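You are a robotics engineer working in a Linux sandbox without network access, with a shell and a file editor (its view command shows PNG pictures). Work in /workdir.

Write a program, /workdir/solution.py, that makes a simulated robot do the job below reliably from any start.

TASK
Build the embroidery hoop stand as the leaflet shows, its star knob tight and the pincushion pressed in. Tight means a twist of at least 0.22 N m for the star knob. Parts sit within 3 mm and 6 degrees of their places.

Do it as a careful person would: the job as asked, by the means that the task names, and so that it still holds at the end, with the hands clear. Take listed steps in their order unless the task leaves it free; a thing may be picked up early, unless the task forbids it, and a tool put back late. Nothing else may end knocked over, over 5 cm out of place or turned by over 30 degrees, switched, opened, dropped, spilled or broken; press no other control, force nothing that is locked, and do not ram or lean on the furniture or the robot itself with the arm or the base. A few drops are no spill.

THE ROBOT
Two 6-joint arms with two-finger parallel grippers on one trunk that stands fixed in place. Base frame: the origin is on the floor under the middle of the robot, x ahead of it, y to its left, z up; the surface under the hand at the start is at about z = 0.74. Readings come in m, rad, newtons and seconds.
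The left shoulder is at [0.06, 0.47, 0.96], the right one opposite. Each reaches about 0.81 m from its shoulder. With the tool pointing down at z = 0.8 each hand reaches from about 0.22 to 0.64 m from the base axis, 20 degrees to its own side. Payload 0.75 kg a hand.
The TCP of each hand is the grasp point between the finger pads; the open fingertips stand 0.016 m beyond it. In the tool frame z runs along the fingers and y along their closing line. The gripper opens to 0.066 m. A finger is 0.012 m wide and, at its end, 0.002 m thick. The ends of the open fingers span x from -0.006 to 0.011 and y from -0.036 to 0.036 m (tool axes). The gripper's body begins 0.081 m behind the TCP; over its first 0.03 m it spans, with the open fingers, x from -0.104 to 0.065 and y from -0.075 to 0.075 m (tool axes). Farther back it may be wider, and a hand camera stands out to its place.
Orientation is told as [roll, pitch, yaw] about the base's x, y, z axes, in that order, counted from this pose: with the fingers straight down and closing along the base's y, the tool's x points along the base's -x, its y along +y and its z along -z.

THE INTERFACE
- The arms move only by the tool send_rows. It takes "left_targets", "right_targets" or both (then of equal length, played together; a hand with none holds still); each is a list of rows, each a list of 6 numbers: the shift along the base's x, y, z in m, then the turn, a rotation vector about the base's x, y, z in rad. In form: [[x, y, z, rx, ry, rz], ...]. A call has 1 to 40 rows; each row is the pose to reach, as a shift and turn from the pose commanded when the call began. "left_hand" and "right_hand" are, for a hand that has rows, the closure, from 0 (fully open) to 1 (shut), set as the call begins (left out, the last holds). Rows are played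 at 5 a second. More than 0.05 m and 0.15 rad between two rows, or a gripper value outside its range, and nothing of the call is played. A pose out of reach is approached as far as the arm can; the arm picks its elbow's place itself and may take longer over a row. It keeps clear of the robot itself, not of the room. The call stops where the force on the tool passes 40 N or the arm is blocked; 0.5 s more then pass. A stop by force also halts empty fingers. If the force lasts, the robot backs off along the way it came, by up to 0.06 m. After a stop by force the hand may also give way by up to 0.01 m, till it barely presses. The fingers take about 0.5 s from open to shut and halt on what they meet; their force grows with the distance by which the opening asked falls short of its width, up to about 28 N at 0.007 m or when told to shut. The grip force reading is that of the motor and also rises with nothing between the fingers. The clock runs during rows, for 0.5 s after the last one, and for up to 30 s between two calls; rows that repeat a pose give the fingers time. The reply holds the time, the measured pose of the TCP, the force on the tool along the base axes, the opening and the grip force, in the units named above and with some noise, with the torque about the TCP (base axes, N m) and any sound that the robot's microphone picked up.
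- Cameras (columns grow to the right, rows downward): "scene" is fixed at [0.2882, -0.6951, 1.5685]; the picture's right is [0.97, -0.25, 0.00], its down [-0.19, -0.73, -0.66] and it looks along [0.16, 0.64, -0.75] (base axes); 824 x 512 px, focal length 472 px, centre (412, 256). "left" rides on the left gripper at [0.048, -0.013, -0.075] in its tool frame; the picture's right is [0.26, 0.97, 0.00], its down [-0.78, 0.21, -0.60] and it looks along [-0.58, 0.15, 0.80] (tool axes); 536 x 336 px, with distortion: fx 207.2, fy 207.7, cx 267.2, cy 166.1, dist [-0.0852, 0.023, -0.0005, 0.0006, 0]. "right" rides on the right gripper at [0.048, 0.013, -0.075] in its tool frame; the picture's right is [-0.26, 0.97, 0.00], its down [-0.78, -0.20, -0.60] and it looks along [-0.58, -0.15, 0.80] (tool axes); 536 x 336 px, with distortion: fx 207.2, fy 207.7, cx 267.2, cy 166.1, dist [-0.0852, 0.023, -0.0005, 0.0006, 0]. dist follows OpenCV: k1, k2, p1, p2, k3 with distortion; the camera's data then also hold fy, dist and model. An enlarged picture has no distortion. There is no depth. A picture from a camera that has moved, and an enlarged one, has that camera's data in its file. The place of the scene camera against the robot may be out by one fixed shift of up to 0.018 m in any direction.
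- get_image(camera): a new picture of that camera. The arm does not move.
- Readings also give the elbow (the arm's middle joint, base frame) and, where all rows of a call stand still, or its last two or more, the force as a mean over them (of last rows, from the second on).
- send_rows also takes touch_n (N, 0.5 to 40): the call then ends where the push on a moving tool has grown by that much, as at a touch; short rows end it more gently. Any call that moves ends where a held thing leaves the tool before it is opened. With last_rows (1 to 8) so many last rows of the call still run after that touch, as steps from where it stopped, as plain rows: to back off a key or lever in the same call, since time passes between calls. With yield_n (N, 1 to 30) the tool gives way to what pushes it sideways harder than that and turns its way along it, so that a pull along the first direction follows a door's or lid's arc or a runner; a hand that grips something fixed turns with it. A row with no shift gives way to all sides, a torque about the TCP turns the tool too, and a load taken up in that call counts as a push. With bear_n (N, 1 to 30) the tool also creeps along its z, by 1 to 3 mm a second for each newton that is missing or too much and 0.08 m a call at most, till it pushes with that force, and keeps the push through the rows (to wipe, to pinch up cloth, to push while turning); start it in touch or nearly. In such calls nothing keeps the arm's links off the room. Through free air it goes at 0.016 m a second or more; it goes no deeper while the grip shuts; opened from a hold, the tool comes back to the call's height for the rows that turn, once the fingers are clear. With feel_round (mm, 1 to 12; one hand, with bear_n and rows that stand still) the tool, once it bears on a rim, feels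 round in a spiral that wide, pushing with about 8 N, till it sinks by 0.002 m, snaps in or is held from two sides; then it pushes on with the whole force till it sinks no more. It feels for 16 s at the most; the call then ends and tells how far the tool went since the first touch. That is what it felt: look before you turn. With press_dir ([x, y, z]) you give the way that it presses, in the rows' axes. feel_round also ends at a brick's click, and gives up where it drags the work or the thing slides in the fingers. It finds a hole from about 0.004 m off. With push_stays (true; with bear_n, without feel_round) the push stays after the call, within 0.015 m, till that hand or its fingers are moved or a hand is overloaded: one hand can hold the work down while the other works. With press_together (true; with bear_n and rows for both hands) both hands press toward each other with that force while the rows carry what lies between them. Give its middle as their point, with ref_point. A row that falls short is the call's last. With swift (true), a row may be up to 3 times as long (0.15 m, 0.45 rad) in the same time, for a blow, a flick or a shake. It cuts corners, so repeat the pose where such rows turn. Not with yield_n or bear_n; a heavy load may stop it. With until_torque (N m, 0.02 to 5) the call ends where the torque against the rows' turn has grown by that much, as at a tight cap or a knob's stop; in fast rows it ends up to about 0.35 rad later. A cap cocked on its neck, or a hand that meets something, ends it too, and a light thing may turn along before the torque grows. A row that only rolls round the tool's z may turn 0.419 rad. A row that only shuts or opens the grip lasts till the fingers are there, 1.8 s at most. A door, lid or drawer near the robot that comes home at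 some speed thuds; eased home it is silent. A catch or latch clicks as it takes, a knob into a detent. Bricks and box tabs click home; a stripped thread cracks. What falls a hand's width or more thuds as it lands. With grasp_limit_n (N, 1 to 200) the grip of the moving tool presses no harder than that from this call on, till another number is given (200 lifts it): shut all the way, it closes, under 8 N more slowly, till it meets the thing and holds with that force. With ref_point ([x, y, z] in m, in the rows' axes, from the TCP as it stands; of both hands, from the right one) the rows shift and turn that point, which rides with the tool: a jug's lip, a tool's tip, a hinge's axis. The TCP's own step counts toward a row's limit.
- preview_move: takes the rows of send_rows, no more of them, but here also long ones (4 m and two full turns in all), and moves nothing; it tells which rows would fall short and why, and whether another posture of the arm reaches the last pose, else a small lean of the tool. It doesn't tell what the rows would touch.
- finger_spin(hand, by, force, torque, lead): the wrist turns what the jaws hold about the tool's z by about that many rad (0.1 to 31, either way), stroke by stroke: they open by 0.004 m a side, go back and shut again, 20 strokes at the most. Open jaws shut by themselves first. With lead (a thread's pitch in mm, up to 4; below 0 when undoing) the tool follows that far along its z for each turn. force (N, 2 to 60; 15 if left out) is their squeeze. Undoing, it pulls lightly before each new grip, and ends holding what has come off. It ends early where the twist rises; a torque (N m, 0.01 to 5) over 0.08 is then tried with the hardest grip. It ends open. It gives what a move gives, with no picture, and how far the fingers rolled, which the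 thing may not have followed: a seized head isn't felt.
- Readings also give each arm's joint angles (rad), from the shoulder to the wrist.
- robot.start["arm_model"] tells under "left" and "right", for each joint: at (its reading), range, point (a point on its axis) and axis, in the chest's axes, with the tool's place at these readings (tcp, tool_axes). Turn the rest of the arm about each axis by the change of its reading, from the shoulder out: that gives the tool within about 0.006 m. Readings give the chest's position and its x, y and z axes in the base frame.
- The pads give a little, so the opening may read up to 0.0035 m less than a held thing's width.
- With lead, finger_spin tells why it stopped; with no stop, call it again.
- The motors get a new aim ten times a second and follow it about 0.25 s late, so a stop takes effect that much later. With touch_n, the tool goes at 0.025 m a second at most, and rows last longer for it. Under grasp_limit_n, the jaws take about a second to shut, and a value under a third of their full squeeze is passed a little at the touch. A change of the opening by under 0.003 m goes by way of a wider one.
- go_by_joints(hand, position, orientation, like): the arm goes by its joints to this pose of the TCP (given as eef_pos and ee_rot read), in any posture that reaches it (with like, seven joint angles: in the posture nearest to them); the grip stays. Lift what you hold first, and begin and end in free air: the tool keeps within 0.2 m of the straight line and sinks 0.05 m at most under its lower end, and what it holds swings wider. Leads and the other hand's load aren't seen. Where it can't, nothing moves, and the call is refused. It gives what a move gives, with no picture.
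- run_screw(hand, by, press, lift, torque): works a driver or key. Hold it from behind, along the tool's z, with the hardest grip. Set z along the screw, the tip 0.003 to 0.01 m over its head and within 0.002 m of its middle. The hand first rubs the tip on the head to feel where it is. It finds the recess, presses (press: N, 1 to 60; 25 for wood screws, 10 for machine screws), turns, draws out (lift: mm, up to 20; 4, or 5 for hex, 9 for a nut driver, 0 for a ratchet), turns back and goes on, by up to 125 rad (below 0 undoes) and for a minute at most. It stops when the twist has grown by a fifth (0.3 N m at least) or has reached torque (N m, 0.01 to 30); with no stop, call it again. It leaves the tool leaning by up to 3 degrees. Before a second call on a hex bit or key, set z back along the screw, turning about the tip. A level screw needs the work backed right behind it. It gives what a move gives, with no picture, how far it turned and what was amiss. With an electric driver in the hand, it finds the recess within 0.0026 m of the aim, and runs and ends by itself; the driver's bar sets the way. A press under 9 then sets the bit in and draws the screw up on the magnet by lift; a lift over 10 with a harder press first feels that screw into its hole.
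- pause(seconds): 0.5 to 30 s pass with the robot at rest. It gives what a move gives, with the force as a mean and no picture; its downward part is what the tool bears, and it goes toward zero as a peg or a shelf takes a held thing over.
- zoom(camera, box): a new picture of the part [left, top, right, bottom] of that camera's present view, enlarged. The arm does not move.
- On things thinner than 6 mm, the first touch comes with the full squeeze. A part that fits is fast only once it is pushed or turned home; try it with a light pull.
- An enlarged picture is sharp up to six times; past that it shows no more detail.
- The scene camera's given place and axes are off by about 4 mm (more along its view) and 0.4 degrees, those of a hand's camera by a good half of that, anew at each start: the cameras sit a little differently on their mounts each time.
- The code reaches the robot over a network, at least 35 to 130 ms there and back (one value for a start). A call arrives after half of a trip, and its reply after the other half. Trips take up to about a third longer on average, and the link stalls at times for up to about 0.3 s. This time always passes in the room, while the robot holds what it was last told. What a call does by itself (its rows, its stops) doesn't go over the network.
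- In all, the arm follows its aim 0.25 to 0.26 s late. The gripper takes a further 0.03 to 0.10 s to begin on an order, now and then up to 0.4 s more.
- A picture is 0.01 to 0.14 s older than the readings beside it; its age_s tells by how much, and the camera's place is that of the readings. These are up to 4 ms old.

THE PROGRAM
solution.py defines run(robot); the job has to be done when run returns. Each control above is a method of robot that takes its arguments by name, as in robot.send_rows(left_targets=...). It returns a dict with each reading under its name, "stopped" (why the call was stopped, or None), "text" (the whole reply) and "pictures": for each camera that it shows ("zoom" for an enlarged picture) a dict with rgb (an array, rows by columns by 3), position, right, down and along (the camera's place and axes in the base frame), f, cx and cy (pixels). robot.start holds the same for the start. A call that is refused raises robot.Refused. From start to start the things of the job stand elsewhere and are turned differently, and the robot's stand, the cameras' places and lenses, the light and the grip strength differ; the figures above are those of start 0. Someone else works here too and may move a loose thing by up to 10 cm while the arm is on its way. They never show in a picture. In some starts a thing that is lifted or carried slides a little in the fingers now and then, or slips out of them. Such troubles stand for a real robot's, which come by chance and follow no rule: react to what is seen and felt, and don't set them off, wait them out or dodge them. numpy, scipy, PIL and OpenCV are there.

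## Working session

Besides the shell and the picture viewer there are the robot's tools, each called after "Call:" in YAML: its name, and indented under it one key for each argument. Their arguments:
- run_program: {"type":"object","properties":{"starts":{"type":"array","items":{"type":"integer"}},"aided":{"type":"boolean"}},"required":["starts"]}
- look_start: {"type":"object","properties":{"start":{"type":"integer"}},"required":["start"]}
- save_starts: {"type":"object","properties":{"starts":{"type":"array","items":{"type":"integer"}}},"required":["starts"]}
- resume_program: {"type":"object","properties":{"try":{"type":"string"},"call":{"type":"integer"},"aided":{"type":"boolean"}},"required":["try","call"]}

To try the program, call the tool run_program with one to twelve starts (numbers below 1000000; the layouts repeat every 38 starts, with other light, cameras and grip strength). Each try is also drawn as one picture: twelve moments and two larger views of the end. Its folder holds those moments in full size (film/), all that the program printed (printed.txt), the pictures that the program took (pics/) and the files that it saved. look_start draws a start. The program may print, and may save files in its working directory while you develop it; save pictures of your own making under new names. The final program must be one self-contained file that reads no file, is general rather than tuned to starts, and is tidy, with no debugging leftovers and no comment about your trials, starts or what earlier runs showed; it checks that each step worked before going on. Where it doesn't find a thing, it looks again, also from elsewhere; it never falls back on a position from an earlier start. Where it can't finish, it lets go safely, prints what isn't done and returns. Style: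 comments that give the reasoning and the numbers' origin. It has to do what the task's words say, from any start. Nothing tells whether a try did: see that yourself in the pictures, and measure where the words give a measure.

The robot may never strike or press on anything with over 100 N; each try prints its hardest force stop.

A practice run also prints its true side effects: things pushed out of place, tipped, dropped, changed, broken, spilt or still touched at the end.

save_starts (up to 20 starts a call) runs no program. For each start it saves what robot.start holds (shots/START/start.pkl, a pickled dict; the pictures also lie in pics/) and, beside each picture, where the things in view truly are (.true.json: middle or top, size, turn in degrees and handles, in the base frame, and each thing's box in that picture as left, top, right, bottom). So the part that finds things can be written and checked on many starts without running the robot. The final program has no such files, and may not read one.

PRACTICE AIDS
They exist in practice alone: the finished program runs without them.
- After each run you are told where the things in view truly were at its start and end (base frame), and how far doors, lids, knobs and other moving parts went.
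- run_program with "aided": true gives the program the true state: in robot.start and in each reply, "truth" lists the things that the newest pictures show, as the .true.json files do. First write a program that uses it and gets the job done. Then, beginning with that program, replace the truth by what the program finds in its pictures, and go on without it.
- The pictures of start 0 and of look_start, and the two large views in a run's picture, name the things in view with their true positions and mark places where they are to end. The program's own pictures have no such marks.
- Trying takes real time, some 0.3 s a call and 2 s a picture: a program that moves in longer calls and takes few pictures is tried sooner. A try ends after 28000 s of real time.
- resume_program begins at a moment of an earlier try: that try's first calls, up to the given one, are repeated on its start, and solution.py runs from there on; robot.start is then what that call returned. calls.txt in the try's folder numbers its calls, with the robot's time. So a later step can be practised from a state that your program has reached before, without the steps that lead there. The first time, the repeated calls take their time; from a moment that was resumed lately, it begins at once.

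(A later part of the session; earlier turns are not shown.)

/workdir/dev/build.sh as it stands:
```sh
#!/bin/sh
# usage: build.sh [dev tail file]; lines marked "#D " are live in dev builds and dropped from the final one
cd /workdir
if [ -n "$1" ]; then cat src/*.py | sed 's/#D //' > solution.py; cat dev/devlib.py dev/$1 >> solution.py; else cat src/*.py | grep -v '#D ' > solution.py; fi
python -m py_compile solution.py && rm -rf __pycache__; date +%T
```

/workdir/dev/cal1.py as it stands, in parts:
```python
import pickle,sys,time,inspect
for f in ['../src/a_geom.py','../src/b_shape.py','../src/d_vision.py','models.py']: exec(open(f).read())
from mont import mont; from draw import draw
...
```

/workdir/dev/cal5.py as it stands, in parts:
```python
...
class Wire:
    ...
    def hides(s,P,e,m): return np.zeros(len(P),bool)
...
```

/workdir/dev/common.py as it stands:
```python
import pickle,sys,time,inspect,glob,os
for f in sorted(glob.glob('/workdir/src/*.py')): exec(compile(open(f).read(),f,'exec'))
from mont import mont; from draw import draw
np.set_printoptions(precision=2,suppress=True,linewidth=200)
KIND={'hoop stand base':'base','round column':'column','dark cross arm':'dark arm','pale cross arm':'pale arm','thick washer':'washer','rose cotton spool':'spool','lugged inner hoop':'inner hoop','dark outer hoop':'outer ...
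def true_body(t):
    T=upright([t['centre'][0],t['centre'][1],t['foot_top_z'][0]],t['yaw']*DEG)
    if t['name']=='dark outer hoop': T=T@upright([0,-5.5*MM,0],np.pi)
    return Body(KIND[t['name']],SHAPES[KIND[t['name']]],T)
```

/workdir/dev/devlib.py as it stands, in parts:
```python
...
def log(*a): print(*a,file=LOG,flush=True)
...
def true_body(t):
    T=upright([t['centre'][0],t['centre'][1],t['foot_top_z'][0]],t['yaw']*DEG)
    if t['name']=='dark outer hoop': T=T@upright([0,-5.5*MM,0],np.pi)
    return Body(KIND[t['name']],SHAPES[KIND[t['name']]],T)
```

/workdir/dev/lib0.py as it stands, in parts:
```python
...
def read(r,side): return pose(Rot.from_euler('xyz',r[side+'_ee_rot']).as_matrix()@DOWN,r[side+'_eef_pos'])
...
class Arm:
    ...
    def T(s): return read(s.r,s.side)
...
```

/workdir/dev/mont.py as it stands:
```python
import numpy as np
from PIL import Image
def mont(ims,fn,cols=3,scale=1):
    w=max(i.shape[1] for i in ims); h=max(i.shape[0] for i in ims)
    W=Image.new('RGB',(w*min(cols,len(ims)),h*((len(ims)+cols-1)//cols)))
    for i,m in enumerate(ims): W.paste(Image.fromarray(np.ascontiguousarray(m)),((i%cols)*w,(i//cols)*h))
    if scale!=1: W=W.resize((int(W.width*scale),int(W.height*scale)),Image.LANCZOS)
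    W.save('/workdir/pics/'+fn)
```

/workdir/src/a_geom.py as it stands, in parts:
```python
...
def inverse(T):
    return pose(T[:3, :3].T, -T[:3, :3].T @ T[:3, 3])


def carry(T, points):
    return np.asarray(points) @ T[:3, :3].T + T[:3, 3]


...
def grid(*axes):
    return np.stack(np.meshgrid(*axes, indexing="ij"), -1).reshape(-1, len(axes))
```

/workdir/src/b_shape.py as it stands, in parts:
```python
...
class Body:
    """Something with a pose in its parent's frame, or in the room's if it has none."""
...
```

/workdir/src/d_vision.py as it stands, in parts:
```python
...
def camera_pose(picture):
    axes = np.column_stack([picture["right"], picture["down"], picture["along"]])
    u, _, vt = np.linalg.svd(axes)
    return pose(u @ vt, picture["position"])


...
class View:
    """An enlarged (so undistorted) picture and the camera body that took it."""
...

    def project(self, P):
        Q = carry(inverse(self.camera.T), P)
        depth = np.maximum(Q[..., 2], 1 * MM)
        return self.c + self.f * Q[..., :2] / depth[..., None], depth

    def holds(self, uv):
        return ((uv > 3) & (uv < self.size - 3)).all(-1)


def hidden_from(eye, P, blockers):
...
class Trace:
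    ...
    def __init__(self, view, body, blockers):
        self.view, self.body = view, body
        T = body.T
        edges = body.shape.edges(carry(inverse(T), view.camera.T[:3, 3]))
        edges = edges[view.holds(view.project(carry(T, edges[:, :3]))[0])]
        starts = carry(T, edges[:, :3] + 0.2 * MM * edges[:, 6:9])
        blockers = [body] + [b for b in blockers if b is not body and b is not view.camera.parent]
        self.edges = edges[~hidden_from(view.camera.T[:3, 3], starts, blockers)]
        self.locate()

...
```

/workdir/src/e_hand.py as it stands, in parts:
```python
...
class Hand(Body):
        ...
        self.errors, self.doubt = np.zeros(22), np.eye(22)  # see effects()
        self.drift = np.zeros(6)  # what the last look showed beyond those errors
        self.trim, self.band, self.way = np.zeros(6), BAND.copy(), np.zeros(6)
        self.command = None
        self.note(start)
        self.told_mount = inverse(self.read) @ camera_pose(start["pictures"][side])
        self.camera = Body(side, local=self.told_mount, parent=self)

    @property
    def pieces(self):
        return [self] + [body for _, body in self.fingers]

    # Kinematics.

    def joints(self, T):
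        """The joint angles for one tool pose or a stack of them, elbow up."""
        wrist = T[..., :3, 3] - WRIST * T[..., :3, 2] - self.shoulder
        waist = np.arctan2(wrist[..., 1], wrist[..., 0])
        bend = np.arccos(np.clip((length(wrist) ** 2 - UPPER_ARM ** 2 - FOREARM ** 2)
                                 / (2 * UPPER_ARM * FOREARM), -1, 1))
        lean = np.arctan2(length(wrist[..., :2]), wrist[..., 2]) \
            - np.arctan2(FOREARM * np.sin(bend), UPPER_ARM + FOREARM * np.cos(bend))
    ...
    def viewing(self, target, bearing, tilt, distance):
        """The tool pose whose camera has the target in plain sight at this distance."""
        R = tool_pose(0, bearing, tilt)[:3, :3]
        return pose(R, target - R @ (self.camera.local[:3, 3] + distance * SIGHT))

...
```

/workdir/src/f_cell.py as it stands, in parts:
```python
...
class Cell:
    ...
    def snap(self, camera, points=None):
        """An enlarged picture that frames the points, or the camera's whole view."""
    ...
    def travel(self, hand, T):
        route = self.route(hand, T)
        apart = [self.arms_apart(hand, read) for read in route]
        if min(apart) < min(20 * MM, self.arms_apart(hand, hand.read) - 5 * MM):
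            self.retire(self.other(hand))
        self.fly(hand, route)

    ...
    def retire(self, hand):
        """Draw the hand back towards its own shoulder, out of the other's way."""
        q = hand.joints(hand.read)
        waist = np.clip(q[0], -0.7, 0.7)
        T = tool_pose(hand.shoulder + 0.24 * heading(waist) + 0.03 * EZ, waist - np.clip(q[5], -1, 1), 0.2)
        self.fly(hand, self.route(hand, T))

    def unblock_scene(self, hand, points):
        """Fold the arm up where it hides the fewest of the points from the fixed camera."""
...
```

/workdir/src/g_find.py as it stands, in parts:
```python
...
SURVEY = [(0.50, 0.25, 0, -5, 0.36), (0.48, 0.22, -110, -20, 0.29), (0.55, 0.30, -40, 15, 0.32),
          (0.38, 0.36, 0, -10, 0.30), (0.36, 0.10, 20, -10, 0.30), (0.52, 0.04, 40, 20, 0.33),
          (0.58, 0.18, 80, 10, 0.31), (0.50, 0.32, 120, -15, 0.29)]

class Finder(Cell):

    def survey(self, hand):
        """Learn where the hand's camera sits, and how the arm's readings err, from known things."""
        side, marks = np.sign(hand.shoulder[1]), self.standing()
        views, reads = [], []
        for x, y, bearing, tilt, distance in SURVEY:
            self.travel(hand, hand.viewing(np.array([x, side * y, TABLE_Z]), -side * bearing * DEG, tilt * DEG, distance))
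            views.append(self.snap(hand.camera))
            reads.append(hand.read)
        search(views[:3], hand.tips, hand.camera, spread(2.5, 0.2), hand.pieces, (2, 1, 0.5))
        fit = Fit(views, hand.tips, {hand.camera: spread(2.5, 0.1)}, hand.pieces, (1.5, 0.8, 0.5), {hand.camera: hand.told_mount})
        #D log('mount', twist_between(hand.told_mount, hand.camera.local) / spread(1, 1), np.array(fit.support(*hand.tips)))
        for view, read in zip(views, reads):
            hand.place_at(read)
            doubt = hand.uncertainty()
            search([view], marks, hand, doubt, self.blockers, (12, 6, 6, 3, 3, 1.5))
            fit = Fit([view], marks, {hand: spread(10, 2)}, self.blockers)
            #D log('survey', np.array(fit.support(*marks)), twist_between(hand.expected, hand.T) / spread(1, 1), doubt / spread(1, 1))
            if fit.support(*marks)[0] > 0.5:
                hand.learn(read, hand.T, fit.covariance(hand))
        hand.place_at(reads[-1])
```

```bash
cd /workdir && python - <<'E'
import re
p='src/d_vision.py'; s=open(p).read()
s=s.replace('''        edges = edges[view.holds(view.project(carry(T, edges[:, :3]))[0])]
        starts = carry(T, edges[:, :3] + 0.2 * MM * edges[:, 6:9])
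        blockers = [body] + [b for b in blockers if b is not body and b is not view.camera.parent]
        self.edges = edges[~hidden_from(view.camera.T[:3, 3], starts, blockers)]
''','''        edges = edges[view.holds(view.project(carry(T, edges[:, :3]))[0])]
        starts = edges[:, :3] + 0.2 * MM * edges[:, 6:9]
        blockers = [b for b in blockers if b is not body and b is not view.camera.parent]
        self.edges = edges[~body.shape.hides(starts, eye) & ~hidden_from(view.eye, carry(T, starts), blockers)]
''').replace('''        edges = body.shape.edges(carry(inverse(T), view.camera.T[:3, 3]))
''','''        eye = carry(inverse(T), view.eye)
        edges = body.shape.edges(eye)
''').replace('''    def project(self, P):
''','''    @property
    def eye(self):
        return self.camera.T[:3, 3]

    def project(self, P):
''')
open(p,'w').write(s)
p='src/g_find.py'; s=open(p).read()
s=s.replace('''class Finder(Cell):
''','''AREA = grid(np.linspace(0.24, 0.74, 11), np.linspace(-0.56, 0.56, 24), [TABLE_Z + 0.02])  # what the hands can reach


class Finder(Cell):

    def tiles(self):
        """The work area in enlarged pictures from the fixed camera, at about 1.6 pixels a millimetre."""
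        lens = self.robot.start["pictures"]["scene"]
        whole = View(lens, self.scene)
        uv, depth = whole.project(AREA)
        uv = uv[whole.holds(uv)]
        span = whole.size / np.clip(1600 * np.median(depth) / lens["f"], 1, 6)
        low, high = np.maximum(uv.min(0) - 8, 0), np.minimum(uv.max(0) + 8, whole.size) - span
        counts = np.ceil(np.maximum(high - low, 0) / (0.95 * span)).astype(int) + 1
        views = []
        for corner in grid(*map(np.linspace, low, high, counts)).clip(0, whole.size - span):
            if ((uv > corner) & (uv < corner + span)).all(1).any():
                box = [int(v) for v in (*corner, *(corner + span))]
                views.append(View(self.robot.zoom(camera="scene", box=box)["pictures"]["zoom"], self.scene))
        return views
''')
open(p,'w').write(s)
E
cat > dev/e8.py <<'E'
def run(robot):
    c=Finder(robot); out=dict(start=robot.start,pics=[]); zoom=robot.zoom
    class R:
        def __getattr__(s,k): return getattr(robot,k)
        def zoom(s,**k):
            r=zoom(**k); out['pics'].append(dict(cam=k['camera'],pic=r['pictures']['zoom'],truth=r.get('truth'),tag=tag,reads=[h.read for h in c.hands])); return r
    c.robot=R()
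    for h in c.hands: c.unblock_scene(h,AREA)
    out['truth0']=tr=robot.get_image(camera='scene')['truth']
    tag='tile'; log(len(c.tiles()),'tiles',time.strftime('%T'))
    for t in tr:
        if t['name'] in ('dark outer hoop','hoop stand base') or t['name']=='star knob' and t['tilt']>5:
            tag=t['name']; c.snap(c.scene,true_body(t).points)
    tag='survey'
    for h in c.hands:
        side=np.sign(h.shoulder[1])
        for x, y, bearing, tilt, distance in SURVEY:
            c.travel(h, h.viewing(np.array([x, side * y, TABLE_Z]), -side * bearing * DEG, tilt * DEG, distance)); c.snap(h.camera)
        c.retire(h)
    log(h.reply['time_s'],time.strftime('%T'))
    pickle.dump(out,open('d.pkl','wb'))
E
sh dev/build.sh e8.py
```

```text
17:21:30
```

Call:
run_program:
  starts: [0,1,3,5,6,7,9,10,11,12,14,17]
  aided: true

```text
start 0: the program ran to its end; ended at 75 s after 49 calls; force stops 0; side effects: none; picture: runs/015_start0/film.png
truly, at the start (base frame, m): hoop stand base middle [0.523, 0.029, 0.785], turned -89.0 degrees; round column middle [0.305, -0.334, 0.758], turned 100.0 degrees; dark cross arm middle [0.398, 0.104, 0.747], turned -90.0 degrees; pale cross arm middle [0.368, 0.402, 0.757], turned 95.0 degrees; thick washer middle [0.39, -0.07, 0.743], turned 20.0 degrees; rose cotton spool middle [0.375, -0.274, 0.776], turned -24.0 degrees; lugged inner hoop middle [0.59, 0.378, 0.764], turned 26.0 degrees; dark outer hoop middle [0.571, -0.314, 0.761], turned 117.0 degrees; hoop leg middle [0.419, -0.137, 0.791], turned -90.0 degrees; hoop leg middle [0.419, -0.197, 0.791], turned -90.0 degrees; hoop leg middle [0.419, -0.257, 0.791], turned -90.0 degrees; hoop leg middle [0.419, -0.317, 0.791], turned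 -90.0 degrees; star knob middle [0.317, -0.069, 0.751], turned -95.0 degrees; pincushion middle [0.398, -0.449, 0.761], turned -44.0 degrees; hoop parts board middle [0.528, 0.314, 0.748], turned -92.0 degrees; leg parts board middle [0.479, -0.227, 0.755], turned -90.0 degrees
truly, at the end (base frame, m): hoop stand base middle [0.523, 0.029, 0.785], turned -89.0 degrees; round column middle [0.305, -0.334, 0.758], turned 100.0 degrees; dark cross arm middle [0.398, 0.104, 0.747], turned -90.0 degrees; pale cross arm middle [0.368, 0.402, 0.757], turned 95.0 degrees; thick washer middle [0.39, -0.07, 0.743], turned 20.0 degrees; rose cotton spool middle [0.375, -0.274, 0.776], turned -24.0 degrees; lugged inner hoop middle [0.59, 0.378, 0.764], turned 26.0 degrees; dark outer hoop middle [0.571, -0.314, 0.761], turned 117.0 degrees; hoop leg middle [0.419, -0.137, 0.791], turned -90.0 degrees; hoop leg middle [0.419, -0.197, 0.791], turned -90.0 degrees; hoop leg middle [0.419, -0.257, 0.791], turned -90.0 degrees; hoop leg middle [0.419, -0.317, 0.791], turned -90.0 degrees; star knob middle [0.317, -0.069, 0.751], turned -95.0 degrees; pincushion middle [0.398, -0.449, 0.761], turned -44.0 degrees; leg parts board middle [0.479, -0.227, 0.755], turned -90.0 degrees; hoop parts board middle [0.528, 0.314, 0.748], turned -92.0 degrees

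start 1: the program ran to its end; ended at 72 s after 47 calls; force stops 0; side effects: none; picture: runs/015_start1/film.png
truly, at the start (base frame, m): hoop stand base middle [0.492, -0.063, 0.785], turned -89.0 degrees; round column middle [0.656, -0.064, 0.758], turned 88.0 degrees; dark cross arm middle [0.413, 0.199, 0.763], turned -89.0 degrees; pale cross arm middle [0.31, 0.166, 0.747], turned 92.0 degrees; thick washer middle [0.398, -0.232, 0.759], turned 167.0 degrees; rose cotton spool middle [0.355, -0.122, 0.76], turned 16.0 degrees; lugged inner hoop middle [0.579, 0.269, 0.764], turned 114.0 degrees; dark outer hoop middle [0.615, -0.428, 0.759], turned 138.0 degrees; hoop leg middle [0.448, -0.246, 0.791], turned -93.0 degrees; hoop leg middle [0.445, -0.306, 0.791], turned -93.0 degrees; hoop leg middle [0.442, -0.366, 0.791], turned -93.0 degrees; hoop leg middle [0.439, -0.426, 0.791], turned -93.0 degrees; star knob middle [0.625, -0.229, 0.767], turned 145.0 degrees; pincushion middle [0.442, -0.525, 0.761], turned 172.0 degrees; hoop parts board middle [0.478, 0.201, 0.748], turned -89.0 degrees; leg parts board middle [0.503, -0.339, 0.755], turned -93.0 degrees
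truly, at the end (base frame, m): hoop stand base middle [0.492, -0.063, 0.785], turned -89.0 degrees; round column middle [0.656, -0.064, 0.758], turned 88.0 degrees; dark cross arm middle [0.413, 0.199, 0.763], turned -89.0 degrees; pale cross arm middle [0.31, 0.166, 0.747], turned 92.0 degrees; thick washer middle [0.398, -0.232, 0.759], turned 167.0 degrees; rose cotton spool middle [0.355, -0.122, 0.76], turned 16.0 degrees; lugged inner hoop middle [0.579, 0.269, 0.764], turned 114.0 degrees; dark outer hoop middle [0.615, -0.428, 0.759], turned 138.0 degrees; hoop leg middle [0.448, -0.246, 0.791], turned -93.0 degrees; hoop leg middle [0.445, -0.306, 0.791], turned -93.0 degrees; hoop leg middle [0.442, -0.366, 0.791], turned -93.0 degrees; hoop leg middle [0.439, -0.426, 0.791], turned -93.0 degrees; star knob middle [0.625, -0.229, 0.767], turned 145.0 degrees; pincushion middle [0.442, -0.525, 0.761], turned 172.0 degrees; leg parts board middle [0.503, -0.339, 0.755], turned -93.0 degrees; hoop parts board middle [0.478, 0.201, 0.748], turned -89.0 degrees

start 3: the program ran to its end; ended at 75 s after 53 calls; force stops 0; side effects: none; picture: runs/015_start3/film.png
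truly, at the start (base frame, m): hoop stand base middle [0.519, 0.008, 0.785], turned -90.0 degrees; round column middle [0.311, -0.234, 0.765], turned 16.0 degrees; dark cross arm middle [0.548, 0.237, 0.763], turned 179.0 degrees; pale cross arm middle [0.357, 0.248, 0.763], turned 141.0 degrees; thick washer middle [0.311, -0.372, 0.743], turned -157.0 degrees; rose cotton spool middle [0.53, -0.151, 0.776], turned 145.0 degrees; lugged inner hoop middle [0.555, 0.363, 0.764], turned 79.0 degrees; dark outer hoop middle [0.576, -0.348, 0.76], turned 126.0 degrees; hoop leg middle [0.423, -0.159, 0.791], turned -92.0 degrees; hoop leg middle [0.422, -0.219, 0.791], turned -92.0 degrees; hoop leg middle [0.42, -0.279, 0.791], turned -92.0 degrees; hoop leg middle [0.418, -0.339, 0.791], turned -92.0 degrees; star knob middle [0.388, -0.426, 0.751], turned -51.0 degrees; pincushion middle [0.638, 0.009, 0.761], turned -80.0 degrees; leg parts board middle [0.481, -0.25, 0.755], turned -92.0 degrees; hoop parts board middle [0.482, 0.304, 0.748], turned -89.0 degrees
truly, at the end (base frame, m): hoop stand base middle [0.519, 0.008, 0.785], turned -90.0 degrees; round column middle [0.311, -0.234, 0.765], turned 16.0 degrees; dark cross arm middle [0.548, 0.237, 0.763], turned 179.0 degrees; pale cross arm middle [0.357, 0.248, 0.763], turned 141.0 degrees; thick washer middle [0.311, -0.372, 0.743], turned -157.0 degrees; rose cotton spool middle [0.53, -0.151, 0.776], turned 145.0 degrees; lugged inner hoop middle [0.555, 0.363, 0.764], turned 79.0 degrees; dark outer hoop middle [0.576, -0.348, 0.76], turned 126.0 degrees; hoop leg middle [0.423, -0.159, 0.791], turned -92.0 degrees; hoop leg middle [0.422, -0.219, 0.791], turned -92.0 degrees; hoop leg middle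 [0.42, -0.279, 0.791], turned -92.0 degrees; hoop leg middle [0.418, -0.339, 0.791], turned -92.0 degrees; star knob middle [0.388, -0.426, 0.751], turned -51.0 degrees; pincushion middle [0.638, 0.009, 0.761], turned -80.0 degrees; hoop parts board middle [0.482, 0.304, 0.748], turned -89.0 degrees; leg parts board middle [0.481, -0.25, 0.755], turned -92.0 degrees

start 5: the program ran to its end; ended at 69 s after 49 calls; force stops 0; side effects: none; picture: runs/015_start5/film.png
truly, at the start (base frame, m): hoop stand base middle [0.514, -0.017, 0.785], turned -97.0 degrees; round column middle [0.376, -0.349, 0.774], turned 35.0 degrees; dark cross arm middle [0.599, 0.194, 0.763], turned 179.0 degrees; pale cross arm middle [0.333, 0.274, 0.756], turned -88.0 degrees; thick washer middle [0.383, -0.471, 0.743], turned -151.0 degrees; rose cotton spool middle [0.37, -0.147, 0.76], turned -7.0 degrees; lugged inner hoop middle [0.612, 0.331, 0.762], turned 81.0 degrees; dark outer hoop middle [0.554, -0.299, 0.763], turned -140.0 degrees; hoop leg middle [0.435, -0.205, 0.791], turned -90.0 degrees; hoop leg middle [0.435, -0.265, 0.791], turned -90.0 degrees; hoop leg middle [0.435, -0.325, 0.791], turned -90.0 degrees; hoop leg middle [0.435, -0.385, 0.791], turned -90.0 degrees; star knob middle [0.318, -0.423, 0.751], turned 77.0 degrees; pincushion middle [0.55, -0.295, 0.768], turned -90.0 degrees; leg parts board middle [0.495, -0.295, 0.755], turned -90.0 degrees; hoop parts board middle [0.494, 0.253, 0.748], turned -88.0 degrees
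truly, at the end (base frame, m): hoop stand base middle [0.514, -0.017, 0.785], turned -97.0 degrees; round column middle [0.376, -0.349, 0.774], turned 35.0 degrees; dark cross arm middle [0.599, 0.194, 0.763], turned 179.0 degrees; pale cross arm middle [0.333, 0.274, 0.756], turned -88.0 degrees; thick washer middle [0.383, -0.471, 0.743], turned -151.0 degrees; rose cotton spool middle [0.37, -0.147, 0.76], turned -7.0 degrees; lugged inner hoop middle [0.612, 0.331, 0.762], turned 81.0 degrees; dark outer hoop middle [0.554, -0.299, 0.763], turned -140.0 degrees; hoop leg middle [0.435, -0.205, 0.791], turned -90.0 degrees; hoop leg middle [0.435, -0.265, 0.791], turned -90.0 degrees; hoop leg middle [0.435, -0.325, 0.791], turned -90.0 degrees; hoop leg middle [0.435, -0.385, 0.791], turned -90.0 degrees; star knob middle [0.318, -0.423, 0.751], turned 77.0 degrees; pincushion middle [0.55, -0.295, 0.768], turned -90.0 degrees; leg parts board middle [0.495, -0.295, 0.755], turned -90.0 degrees; hoop parts board middle [0.494, 0.253, 0.748], turned -88.0 degrees

start 6: the program ran to its end; ended at 76 s after 53 calls; force stops 0; side effects: none; picture: runs/015_start6/film.png
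truly, at the start (base frame, m): hoop stand base middle [0.505, 0.03, 0.785], turned -90.0 degrees; round column middle [0.337, 0.051, 0.758], turned -53.0 degrees; dark cross arm middle [0.452, 0.34, 0.763], turned -93.0 degrees; pale cross arm middle [0.35, 0.224, 0.763], turned -123.0 degrees; thick washer middle [0.344, -0.156, 0.752], turned 128.0 degrees; rose cotton spool middle [0.379, -0.414, 0.76], turned -65.0 degrees; lugged inner hoop middle [0.571, 0.291, 0.764], turned -97.0 degrees; dark outer hoop middle [0.562, -0.229, 0.763], turned -138.0 degrees; hoop leg middle [0.44, -0.139, 0.791], turned -88.0 degrees; hoop leg middle [0.443, -0.199, 0.791], turned -88.0 degrees; hoop leg middle [0.445, -0.259, 0.791], turned -88.0 degrees; hoop leg middle [0.447, -0.319, 0.791], turned -88.0 degrees; star knob middle [0.385, -0.261, 0.767], turned -88.0 degrees; pincushion middle [0.364, -0.031, 0.761], turned -126.0 degrees; hoop parts board middle [0.51, 0.299, 0.748], turned -97.0 degrees; leg parts board middle [0.504, -0.227, 0.755], turned -88.0 degrees
truly, at the end (base frame, m): hoop stand base middle [0.505, 0.03, 0.785], turned -90.0 degrees; round column middle [0.337, 0.051, 0.758], turned -53.0 degrees; dark cross arm middle [0.452, 0.34, 0.763], turned -93.0 degrees; pale cross arm middle [0.35, 0.224, 0.763], turned -123.0 degrees; thick washer middle [0.344, -0.156, 0.752], turned 128.0 degrees; rose cotton spool middle [0.379, -0.414, 0.76], turned -65.0 degrees; lugged inner hoop middle [0.571, 0.291, 0.764], turned -97.0 degrees; dark outer hoop middle [0.562, -0.229, 0.763], turned -138.0 degrees; hoop leg middle [0.44, -0.139, 0.791], turned -88.0 degrees; hoop leg middle [0.443, -0.199, 0.791], turned -88.0 degrees; hoop leg middle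 [0.445, -0.259, 0.791], turned -88.0 degrees; hoop leg middle [0.447, -0.319, 0.791], turned -88.0 degrees; star knob middle [0.385, -0.261, 0.767], turned -88.0 degrees; pincushion middle [0.364, -0.031, 0.761], turned -126.0 degrees; hoop parts board middle [0.51, 0.299, 0.748], turned -97.0 degrees; leg parts board middle [0.504, -0.227, 0.755], turned -88.0 degrees

start 7: the program ran to its end; ended at 78 s after 49 calls; force stops 0; side effects: none; picture: runs/015_start7/film.png
truly, at the start (base frame, m): hoop stand base middle [0.505, 0.03, 0.785], turned -90.0 degrees; round column middle [0.32, 0.112, 0.758], turned -72.0 degrees; dark cross arm middle [0.395, 0.073, 0.747], turned -90.0 degrees; pale cross arm middle [0.343, 0.308, 0.763], turned -90.0 degrees; thick washer middle [0.328, -0.081, 0.743], turned -50.0 degrees; rose cotton spool middle [0.409, -0.399, 0.76], turned -95.0 degrees; lugged inner hoop middle [0.511, 0.309, 0.764], turned -56.0 degrees; dark outer hoop middle [0.554, -0.249, 0.763], turned -140.0 degrees; hoop leg middle [0.435, -0.155, 0.791], turned -90.0 degrees; hoop leg middle [0.435, -0.215, 0.791], turned -90.0 degrees; hoop leg middle [0.435, -0.275, 0.791], turned -90.0 degrees; hoop leg middle [0.435, -0.335, 0.791], turned -90.0 degrees; star knob middle [0.33, -0.201, 0.753], turned 18.0 degrees; pincushion middle [0.627, 0.012, 0.761], turned 69.0 degrees; hoop parts board middle [0.471, 0.308, 0.748], turned -90.0 degrees; leg parts board middle [0.495, -0.245, 0.755], turned -90.0 degrees
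truly, at the end (base frame, m): hoop stand base middle [0.505, 0.03, 0.785], turned -90.0 degrees; round column middle [0.32, 0.112, 0.758], turned -72.0 degrees; dark cross arm middle [0.395, 0.073, 0.747], turned -90.0 degrees; pale cross arm middle [0.343, 0.308, 0.763], turned -90.0 degrees; thick washer middle [0.328, -0.081, 0.743], turned -50.0 degrees; rose cotton spool middle [0.409, -0.399, 0.76], turned -95.0 degrees; lugged inner hoop middle [0.511, 0.309, 0.764], turned -56.0 degrees; dark outer hoop middle [0.554, -0.249, 0.763], turned -140.0 degrees; hoop leg middle [0.435, -0.155, 0.791], turned -90.0 degrees; hoop leg middle [0.435, -0.215, 0.791], turned -90.0 degrees; hoop leg middle [0.435, -0.275, 0.791], turned -90.0 degrees; hoop leg middle [0.435, -0.335, 0.791], turned -90.0 degrees; star knob middle [0.33, -0.201, 0.753], turned 18.0 degrees; pincushion middle [0.627, 0.012, 0.761], turned 69.0 degrees; hoop parts board middle [0.471, 0.308, 0.748], turned -90.0 degrees; leg parts board middle [0.495, -0.245, 0.755], turned -90.0 degrees

start 9: the program ran to its end; ended at 77 s after 51 calls; force stops 0; side effects: none; picture: runs/015_start9/film.png
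truly, at the start (base frame, m): hoop stand base middle [0.529, -0.034, 0.785], turned 162.0 degrees; round column middle [0.368, -0.252, 0.774], turned -113.0 degrees; dark cross arm middle [0.41, 0.27, 0.763], turned -90.0 degrees; pale cross arm middle [0.347, 0.27, 0.763], turned -90.0 degrees; thick washer middle [0.31, -0.418, 0.743], turned 111.0 degrees; rose cotton spool middle [0.47, -0.47, 0.76], turned -176.0 degrees; lugged inner hoop middle [0.57, 0.341, 0.764], turned 92.0 degrees; dark outer hoop middle [0.537, -0.311, 0.763], turned -147.0 degrees; hoop leg middle [0.43, -0.204, 0.791], turned -96.0 degrees; hoop leg middle [0.423, -0.263, 0.791], turned -97.0 degrees; hoop leg middle [0.417, -0.323, 0.791], turned -97.0 degrees; hoop leg middle [0.41, -0.382, 0.791], turned -97.0 degrees; star knob middle [0.315, -0.311, 0.754], turned 124.0 degrees; pincushion middle [0.321, -0.083, 0.761], turned 11.0 degrees; leg parts board middle [0.48, -0.3, 0.755], turned -96.0 degrees; hoop parts board middle [0.475, 0.27, 0.748], turned -90.0 degrees
truly, at the end (base frame, m): hoop stand base middle [0.529, -0.034, 0.785], turned 162.0 degrees; round column middle [0.368, -0.252, 0.774], turned -113.0 degrees; dark cross arm middle [0.41, 0.27, 0.763], turned -90.0 degrees; pale cross arm middle [0.347, 0.27, 0.763], turned -90.0 degrees; thick washer middle [0.31, -0.418, 0.743], turned 111.0 degrees; rose cotton spool middle [0.47, -0.47, 0.76], turned -176.0 degrees; lugged inner hoop middle [0.57, 0.341, 0.764], turned 92.0 degrees; dark outer hoop middle [0.537, -0.311, 0.763], turned -147.0 degrees; hoop leg middle [0.43, -0.204, 0.791], turned -96.0 degrees; hoop leg middle [0.423, -0.263, 0.791], turned -97.0 degrees; hoop leg middle [0.417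, -0.323, 0.791], turned -97.0 degrees; hoop leg middle [0.41, -0.382, 0.791], turned -97.0 degrees; star knob middle [0.315, -0.311, 0.754], turned 124.0 degrees; pincushion middle [0.321, -0.083, 0.761], turned 11.0 degrees; leg parts board middle [0.48, -0.3, 0.755], turned -96.0 degrees; hoop parts board middle [0.475, 0.27, 0.748], turned -90.0 degrees

start 10: the program ran to its end; ended at 76 s after 48 calls; force stops 0; side effects: none; picture: runs/015_start10/film.png
truly, at the start (base frame, m): hoop stand base middle [0.538, 0.009, 0.785], turned 7.0 degrees; round column middle [0.338, -0.098, 0.758], turned -146.0 degrees; dark cross arm middle [0.434, 0.303, 0.763], turned -96.0 degrees; pale cross arm middle [0.458, 0.155, 0.747], turned -9.0 degrees; thick washer middle [0.325, 0.112, 0.743], turned 157.0 degrees; rose cotton spool middle [0.309, -0.214, 0.76], turned 32.0 degrees; lugged inner hoop middle [0.56, 0.29, 0.764], turned -96.0 degrees; dark outer hoop middle [0.559, -0.26, 0.763], turned -143.0 degrees; hoop leg middle [0.444, -0.161, 0.791], turned -92.0 degrees; hoop leg middle [0.442, -0.221, 0.791], turned -92.0 degrees; hoop leg middle [0.439, -0.281, 0.791], turned -92.0 degrees; hoop leg middle [0.437, -0.34, 0.791], turned -92.0 degrees; star knob middle [0.335, -0.374, 0.758], turned 74.0 degrees; pincushion middle [0.348, 0.032, 0.761], turned 152.0 degrees; leg parts board middle [0.5, -0.253, 0.755], turned -92.0 degrees; hoop parts board middle [0.498, 0.297, 0.748], turned -96.0 degrees
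truly, at the end (base frame, m): hoop stand base middle [0.538, 0.009, 0.785], turned 7.0 degrees; round column middle [0.338, -0.098, 0.758], turned -146.0 degrees; dark cross arm middle [0.434, 0.303, 0.763], turned -96.0 degrees; pale cross arm middle [0.458, 0.155, 0.747], turned -9.0 degrees; thick washer middle [0.325, 0.112, 0.743], turned 157.0 degrees; rose cotton spool middle [0.309, -0.214, 0.76], turned 32.0 degrees; lugged inner hoop middle [0.56, 0.29, 0.764], turned -96.0 degrees; dark outer hoop middle [0.559, -0.26, 0.763], turned -143.0 degrees; hoop leg middle [0.444, -0.161, 0.791], turned -92.0 degrees; hoop leg middle [0.442, -0.221, 0.791], turned -92.0 degrees; hoop leg middle [0.439, -0.281, 0.791], turned -92.0 degrees; hoop leg middle [0.437, -0.34, 0.791], turned -92.0 degrees; star knob middle [0.335, -0.374, 0.758], turned 74.0 degrees; pincushion middle [0.348, 0.032, 0.761], turned 152.0 degrees; hoop parts board middle [0.498, 0.297, 0.748], turned -96.0 degrees; leg parts board middle [0.5, -0.253, 0.755], turned -92.0 degrees

start 11: the program ran to its end; ended at 76 s after 47 calls; force stops 0; side effects: none; picture: runs/015_start11/film.png
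truly, at the start (base frame, m): hoop stand base middle [0.602, 0.129, 0.785], turned -89.0 degrees; round column middle [0.48, -0.298, 0.758], turned -30.0 degrees; dark cross arm middle [0.59, 0.505, 0.763], turned -5.0 degrees; pale cross arm middle [0.41, 0.407, 0.763], turned 117.0 degrees; thick washer middle [0.45, 0.004, 0.743], turned -17.0 degrees; rose cotton spool middle [0.401, -0.103, 0.776], turned 114.0 degrees; lugged inner hoop middle [0.642, 0.346, 0.764], turned -179.0 degrees; dark outer hoop middle [0.648, -0.226, 0.761], turned 151.0 degrees; hoop leg middle [0.486, -0.059, 0.791], turned -90.0 degrees; hoop leg middle [0.486, -0.119, 0.791], turned -90.0 degrees; hoop leg middle [0.486, -0.179, 0.791], turned -90.0 degrees; hoop leg middle [0.486, -0.239, 0.791], turned -90.0 degrees; star knob middle [0.368, -0.182, 0.751], turned 175.0 degrees; pincushion middle [0.422, 0.224, 0.761], turned 101.0 degrees; hoop parts board middle [0.557, 0.405, 0.748], turned -88.0 degrees; leg parts board middle [0.546, -0.149, 0.755], turned -90.0 degrees
truly, at the end (base frame, m): hoop stand base middle [0.602, 0.129, 0.785], turned -89.0 degrees; round column middle [0.48, -0.298, 0.758], turned -30.0 degrees; dark cross arm middle [0.59, 0.505, 0.763], turned -5.0 degrees; pale cross arm middle [0.41, 0.407, 0.763], turned 117.0 degrees; thick washer middle [0.45, 0.004, 0.743], turned -17.0 degrees; rose cotton spool middle [0.401, -0.103, 0.776], turned 114.0 degrees; lugged inner hoop middle [0.642, 0.346, 0.764], turned -179.0 degrees; dark outer hoop middle [0.648, -0.226, 0.761], turned 151.0 degrees; hoop leg middle [0.486, -0.059, 0.791], turned -90.0 degrees; hoop leg middle [0.486, -0.119, 0.791], turned -90.0 degrees; hoop leg middle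 [0.486, -0.179, 0.791], turned -90.0 degrees; hoop leg middle [0.486, -0.239, 0.791], turned -90.0 degrees; star knob middle [0.368, -0.182, 0.751], turned 175.0 degrees; pincushion middle [0.422, 0.224, 0.761], turned 101.0 degrees; hoop parts board middle [0.557, 0.405, 0.748], turned -88.0 degrees; leg parts board middle [0.546, -0.149, 0.755], turned -90.0 degrees

start 12: the program ran to its end; ended at 74 s after 54 calls; force stops 0; side effects: none; picture: runs/015_start12/film.png
truly, at the start (base frame, m): hoop stand base middle [0.487, 0.04, 0.785], turned 6.0 degrees; round column middle [0.311, -0.125, 0.774], turned 0.0 degrees; dark cross arm middle [0.352, 0.203, 0.763], turned -178.0 degrees; pale cross arm middle [0.329, 0.348, 0.763], turned -107.0 degrees; thick washer middle [0.42, -0.088, 0.743], turned 137.0 degrees; rose cotton spool middle [0.363, -0.422, 0.76], turned -122.0 degrees; lugged inner hoop middle [0.538, 0.375, 0.764], turned -15.0 degrees; dark outer hoop middle [0.5, -0.257, 0.763], turned -143.0 degrees; hoop leg middle [0.386, -0.157, 0.791], turned -93.0 degrees; hoop leg middle [0.383, -0.217, 0.791], turned -93.0 degrees; hoop leg middle [0.38, -0.277, 0.791], turned -93.0 degrees; hoop leg middle [0.377, -0.337, 0.791], turned -93.0 degrees; star knob middle [0.263, -0.331, 0.759], turned -92.0 degrees; pincushion middle [0.496, -0.253, 0.768], turned -93.0 degrees; leg parts board middle [0.441, -0.25, 0.755], turned -93.0 degrees; hoop parts board middle [0.469, 0.29, 0.748], turned -88.0 degrees
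truly, at the end (base frame, m): hoop stand base middle [0.487, 0.04, 0.785], turned 6.0 degrees; round column middle [0.311, -0.125, 0.774], turned 0.0 degrees; dark cross arm middle [0.352, 0.203, 0.763], turned -178.0 degrees; pale cross arm middle [0.329, 0.348, 0.763], turned -107.0 degrees; thick washer middle [0.42, -0.088, 0.743], turned 137.0 degrees; rose cotton spool middle [0.363, -0.422, 0.76], turned -122.0 degrees; lugged inner hoop middle [0.538, 0.375, 0.764], turned -15.0 degrees; dark outer hoop middle [0.5, -0.257, 0.763], turned -143.0 degrees; hoop leg middle [0.386, -0.157, 0.791], turned -93.0 degrees; hoop leg middle [0.383, -0.217, 0.791], turned -93.0 degrees; hoop leg middle [0.38, -0.277, 0.791], turned -93.0 degrees; hoop leg middle [0.377, -0.337, 0.791], turned -93.0 degrees; star knob middle [0.263, -0.331, 0.759], turned -92.0 degrees; pincushion middle [0.496, -0.253, 0.768], turned -93.0 degrees; leg parts board middle [0.441, -0.25, 0.755], turned -93.0 degrees; hoop parts board middle [0.469, 0.29, 0.748], turned -88.0 degrees

start 14: the program ran to its end; ended at 74 s after 50 calls; force stops 0; side effects: none; picture: runs/015_start14/film.png
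truly, at the start (base frame, m): hoop stand base middle [0.546, 0.006, 0.785], turned -171.0 degrees; round column middle [0.354, 0.073, 0.758], turned -174.0 degrees; dark cross arm middle [0.412, 0.161, 0.756], turned 10.0 degrees; pale cross arm middle [0.61, 0.168, 0.756], turned 10.0 degrees; thick washer middle [0.359, -0.011, 0.743], turned -47.0 degrees; rose cotton spool middle [0.367, -0.293, 0.776], turned -4.0 degrees; lugged inner hoop middle [0.614, 0.381, 0.764], turned -59.0 degrees; dark outer hoop middle [0.573, -0.236, 0.763], turned -13.0 degrees; hoop leg middle [0.435, -0.155, 0.791], turned -90.0 degrees; hoop leg middle [0.435, -0.215, 0.791], turned -90.0 degrees; hoop leg middle [0.435, -0.275, 0.791], turned -90.0 degrees; hoop leg middle [0.435, -0.335, 0.791], turned -90.0 degrees; star knob middle [0.375, -0.078, 0.751], turned 80.0 degrees; pincushion middle [0.309, -0.2, 0.761], turned -118.0 degrees; hoop parts board middle [0.495, 0.305, 0.748], turned -90.0 degrees; leg parts board middle [0.495, -0.245, 0.755], turned -90.0 degrees
truly, at the end (base frame, m): hoop stand base middle [0.546, 0.006, 0.785], turned -171.0 degrees; round column middle [0.354, 0.073, 0.758], turned -174.0 degrees; dark cross arm middle [0.412, 0.161, 0.756], turned 10.0 degrees; pale cross arm middle [0.61, 0.168, 0.756], turned 10.0 degrees; thick washer middle [0.359, -0.011, 0.743], turned -47.0 degrees; rose cotton spool middle [0.367, -0.293, 0.776], turned -4.0 degrees; lugged inner hoop middle [0.614, 0.381, 0.764], turned -59.0 degrees; dark outer hoop middle [0.573, -0.236, 0.763], turned -13.0 degrees; hoop leg middle [0.435, -0.155, 0.791], turned -90.0 degrees; hoop leg middle [0.435, -0.215, 0.791], turned -90.0 degrees; hoop leg middle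 [0.435, -0.275, 0.791], turned -90.0 degrees; hoop leg middle [0.435, -0.335, 0.791], turned -90.0 degrees; star knob middle [0.375, -0.078, 0.751], turned 80.0 degrees; pincushion middle [0.309, -0.2, 0.761], turned -118.0 degrees; hoop parts board middle [0.495, 0.305, 0.748], turned -90.0 degrees; leg parts board middle [0.495, -0.245, 0.755], turned -90.0 degrees

start 17: the program ran to its end; ended at 75 s after 54 calls; force stops 0; side effects: none; picture: runs/015_start17/film.png
truly, at the start (base frame, m): hoop stand base middle [0.473, 0.006, 0.785], turned -103.0 degrees; round column middle [0.249, -0.338, 0.758], turned -124.0 degrees; dark cross arm middle [0.414, 0.279, 0.763], turned -90.0 degrees; pale cross arm middle [0.336, 0.354, 0.763], turned 71.0 degrees; thick washer middle [0.325, -0.015, 0.743], turned -178.0 degrees; rose cotton spool middle [0.54, -0.237, 0.776], turned -30.0 degrees; lugged inner hoop middle [0.549, 0.32, 0.764], turned 92.0 degrees; dark outer hoop middle [0.482, -0.417, 0.761], turned -94.0 degrees; hoop leg middle [0.382, -0.188, 0.791], turned -95.0 degrees; hoop leg middle [0.377, -0.248, 0.791], turned -95.0 degrees; hoop leg middle [0.372, -0.307, 0.791], turned -95.0 degrees; hoop leg middle [0.366, -0.367, 0.791], turned -95.0 degrees; star knob middle [0.279, -0.191, 0.758], turned -82.0 degrees; pincushion middle [0.309, -0.094, 0.761], turned 25.0 degrees; hoop parts board middle [0.479, 0.278, 0.748], turned -90.0 degrees; leg parts board middle [0.434, -0.283, 0.755], turned -95.0 degrees
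truly, at the end (base frame, m): hoop stand base middle [0.473, 0.006, 0.785], turned -103.0 degrees; round column middle [0.249, -0.338, 0.758], turned -124.0 degrees; dark cross arm middle [0.414, 0.279, 0.763], turned -90.0 degrees; pale cross arm middle [0.336, 0.354, 0.763], turned 71.0 degrees; thick washer middle [0.325, -0.015, 0.743], turned -178.0 degrees; rose cotton spool middle [0.54, -0.237, 0.776], turned -30.0 degrees; lugged inner hoop middle [0.549, 0.32, 0.764], turned 92.0 degrees; dark outer hoop middle [0.482, -0.417, 0.761], turned -94.0 degrees; hoop leg middle [0.382, -0.188, 0.791], turned -95.0 degrees; hoop leg middle [0.377, -0.248, 0.791], turned -95.0 degrees; hoop leg middle [0.372, -0.307, 0.791], turned -95.0 degrees; hoop leg middle [0.366, -0.367, 0.791], turned -95.0 degrees; star knob middle [0.279, -0.191, 0.758], turned -82.0 degrees; pincushion middle [0.309, -0.094, 0.761], turned 25.0 degrees; leg parts board middle [0.434, -0.283, 0.755], turned -95.0 degrees; hoop parts board middle [0.479, 0.278, 0.748], turned -90.0 degrees
```

```bash
cd /workdir && cat runs/015_start*/log.txt | paste - - && ls -la runs/015_start0/d.pkl
```

```text
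8 tiles 17:23:30	75.1 17:26:57
6 tiles 17:24:42	71.5 17:27:52
6 tiles 17:26:28	75.7 17:29:07
6 tiles 17:24:48	75.8 17:28:02
12 tiles 17:26:41	73.7 17:29:15
9 tiles 17:23:36	73.9 17:27:06
12 tiles 17:26:41	75.3 17:29:22
12 tiles 17:23:42	74.6 17:27:12
8 tiles 17:23:24	68.8 17:26:43
12 tiles 17:26:38	76.1 17:29:16
6 tiles 17:24:52	78.2 17:28:10
9 tiles 17:24:59	77.0 17:28:18
-rw-r--r-- 1 agent agent 23625939 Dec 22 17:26 runs/015_start0/d.pkl
```

```bash
cd /workdir/dev && cat > t.py <<'E'
from common import *
ims=[]
def crop(p,P,half,out=300):
    v=View(p,Body('c',local=camera_pose(p))); uv,d=v.project(np.array(P)); h=half*v.f/d
    if not v.holds(uv): return None
    m=cv2.getRectSubPix(v.rgb,(int(2*h),int(2*h)),tuple(uv)); m=(255*(m/255.)**.7).astype('uint8'); return cv2.resize(m,(out,out),interpolation=cv2.INTER_CUBIC)
rows=[[],[],[]]
for s in (0,5,7,9,10,12,17):
    d=pickle.load(open(f'../runs/015_start{s}/d.pkl','rb')); tr={t['name']:t for t in d['truth0']}
    for x in d['pics']:
        if x['tag']=='star knob': rows[0].append(crop(x['pic'],tr[x['tag']]['centre'],.036))
        if x['tag']=='dark outer hoop': rows[1].append(crop(x['pic'],carry(true_body(tr[x['tag']]).T,[0,-.088,.007]),.036))
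        if x['tag']=='hoop stand base': rows[2].append(crop(x['pic'],carry(true_body(tr[x['tag']]).T,[-.035,0,.07]),.03))
ims=sum([[m for m in r if m is not None][:5] for r in rows],[])
mont(ims,'a.png',5)
E
python t.py
```

```text
(no output)
```

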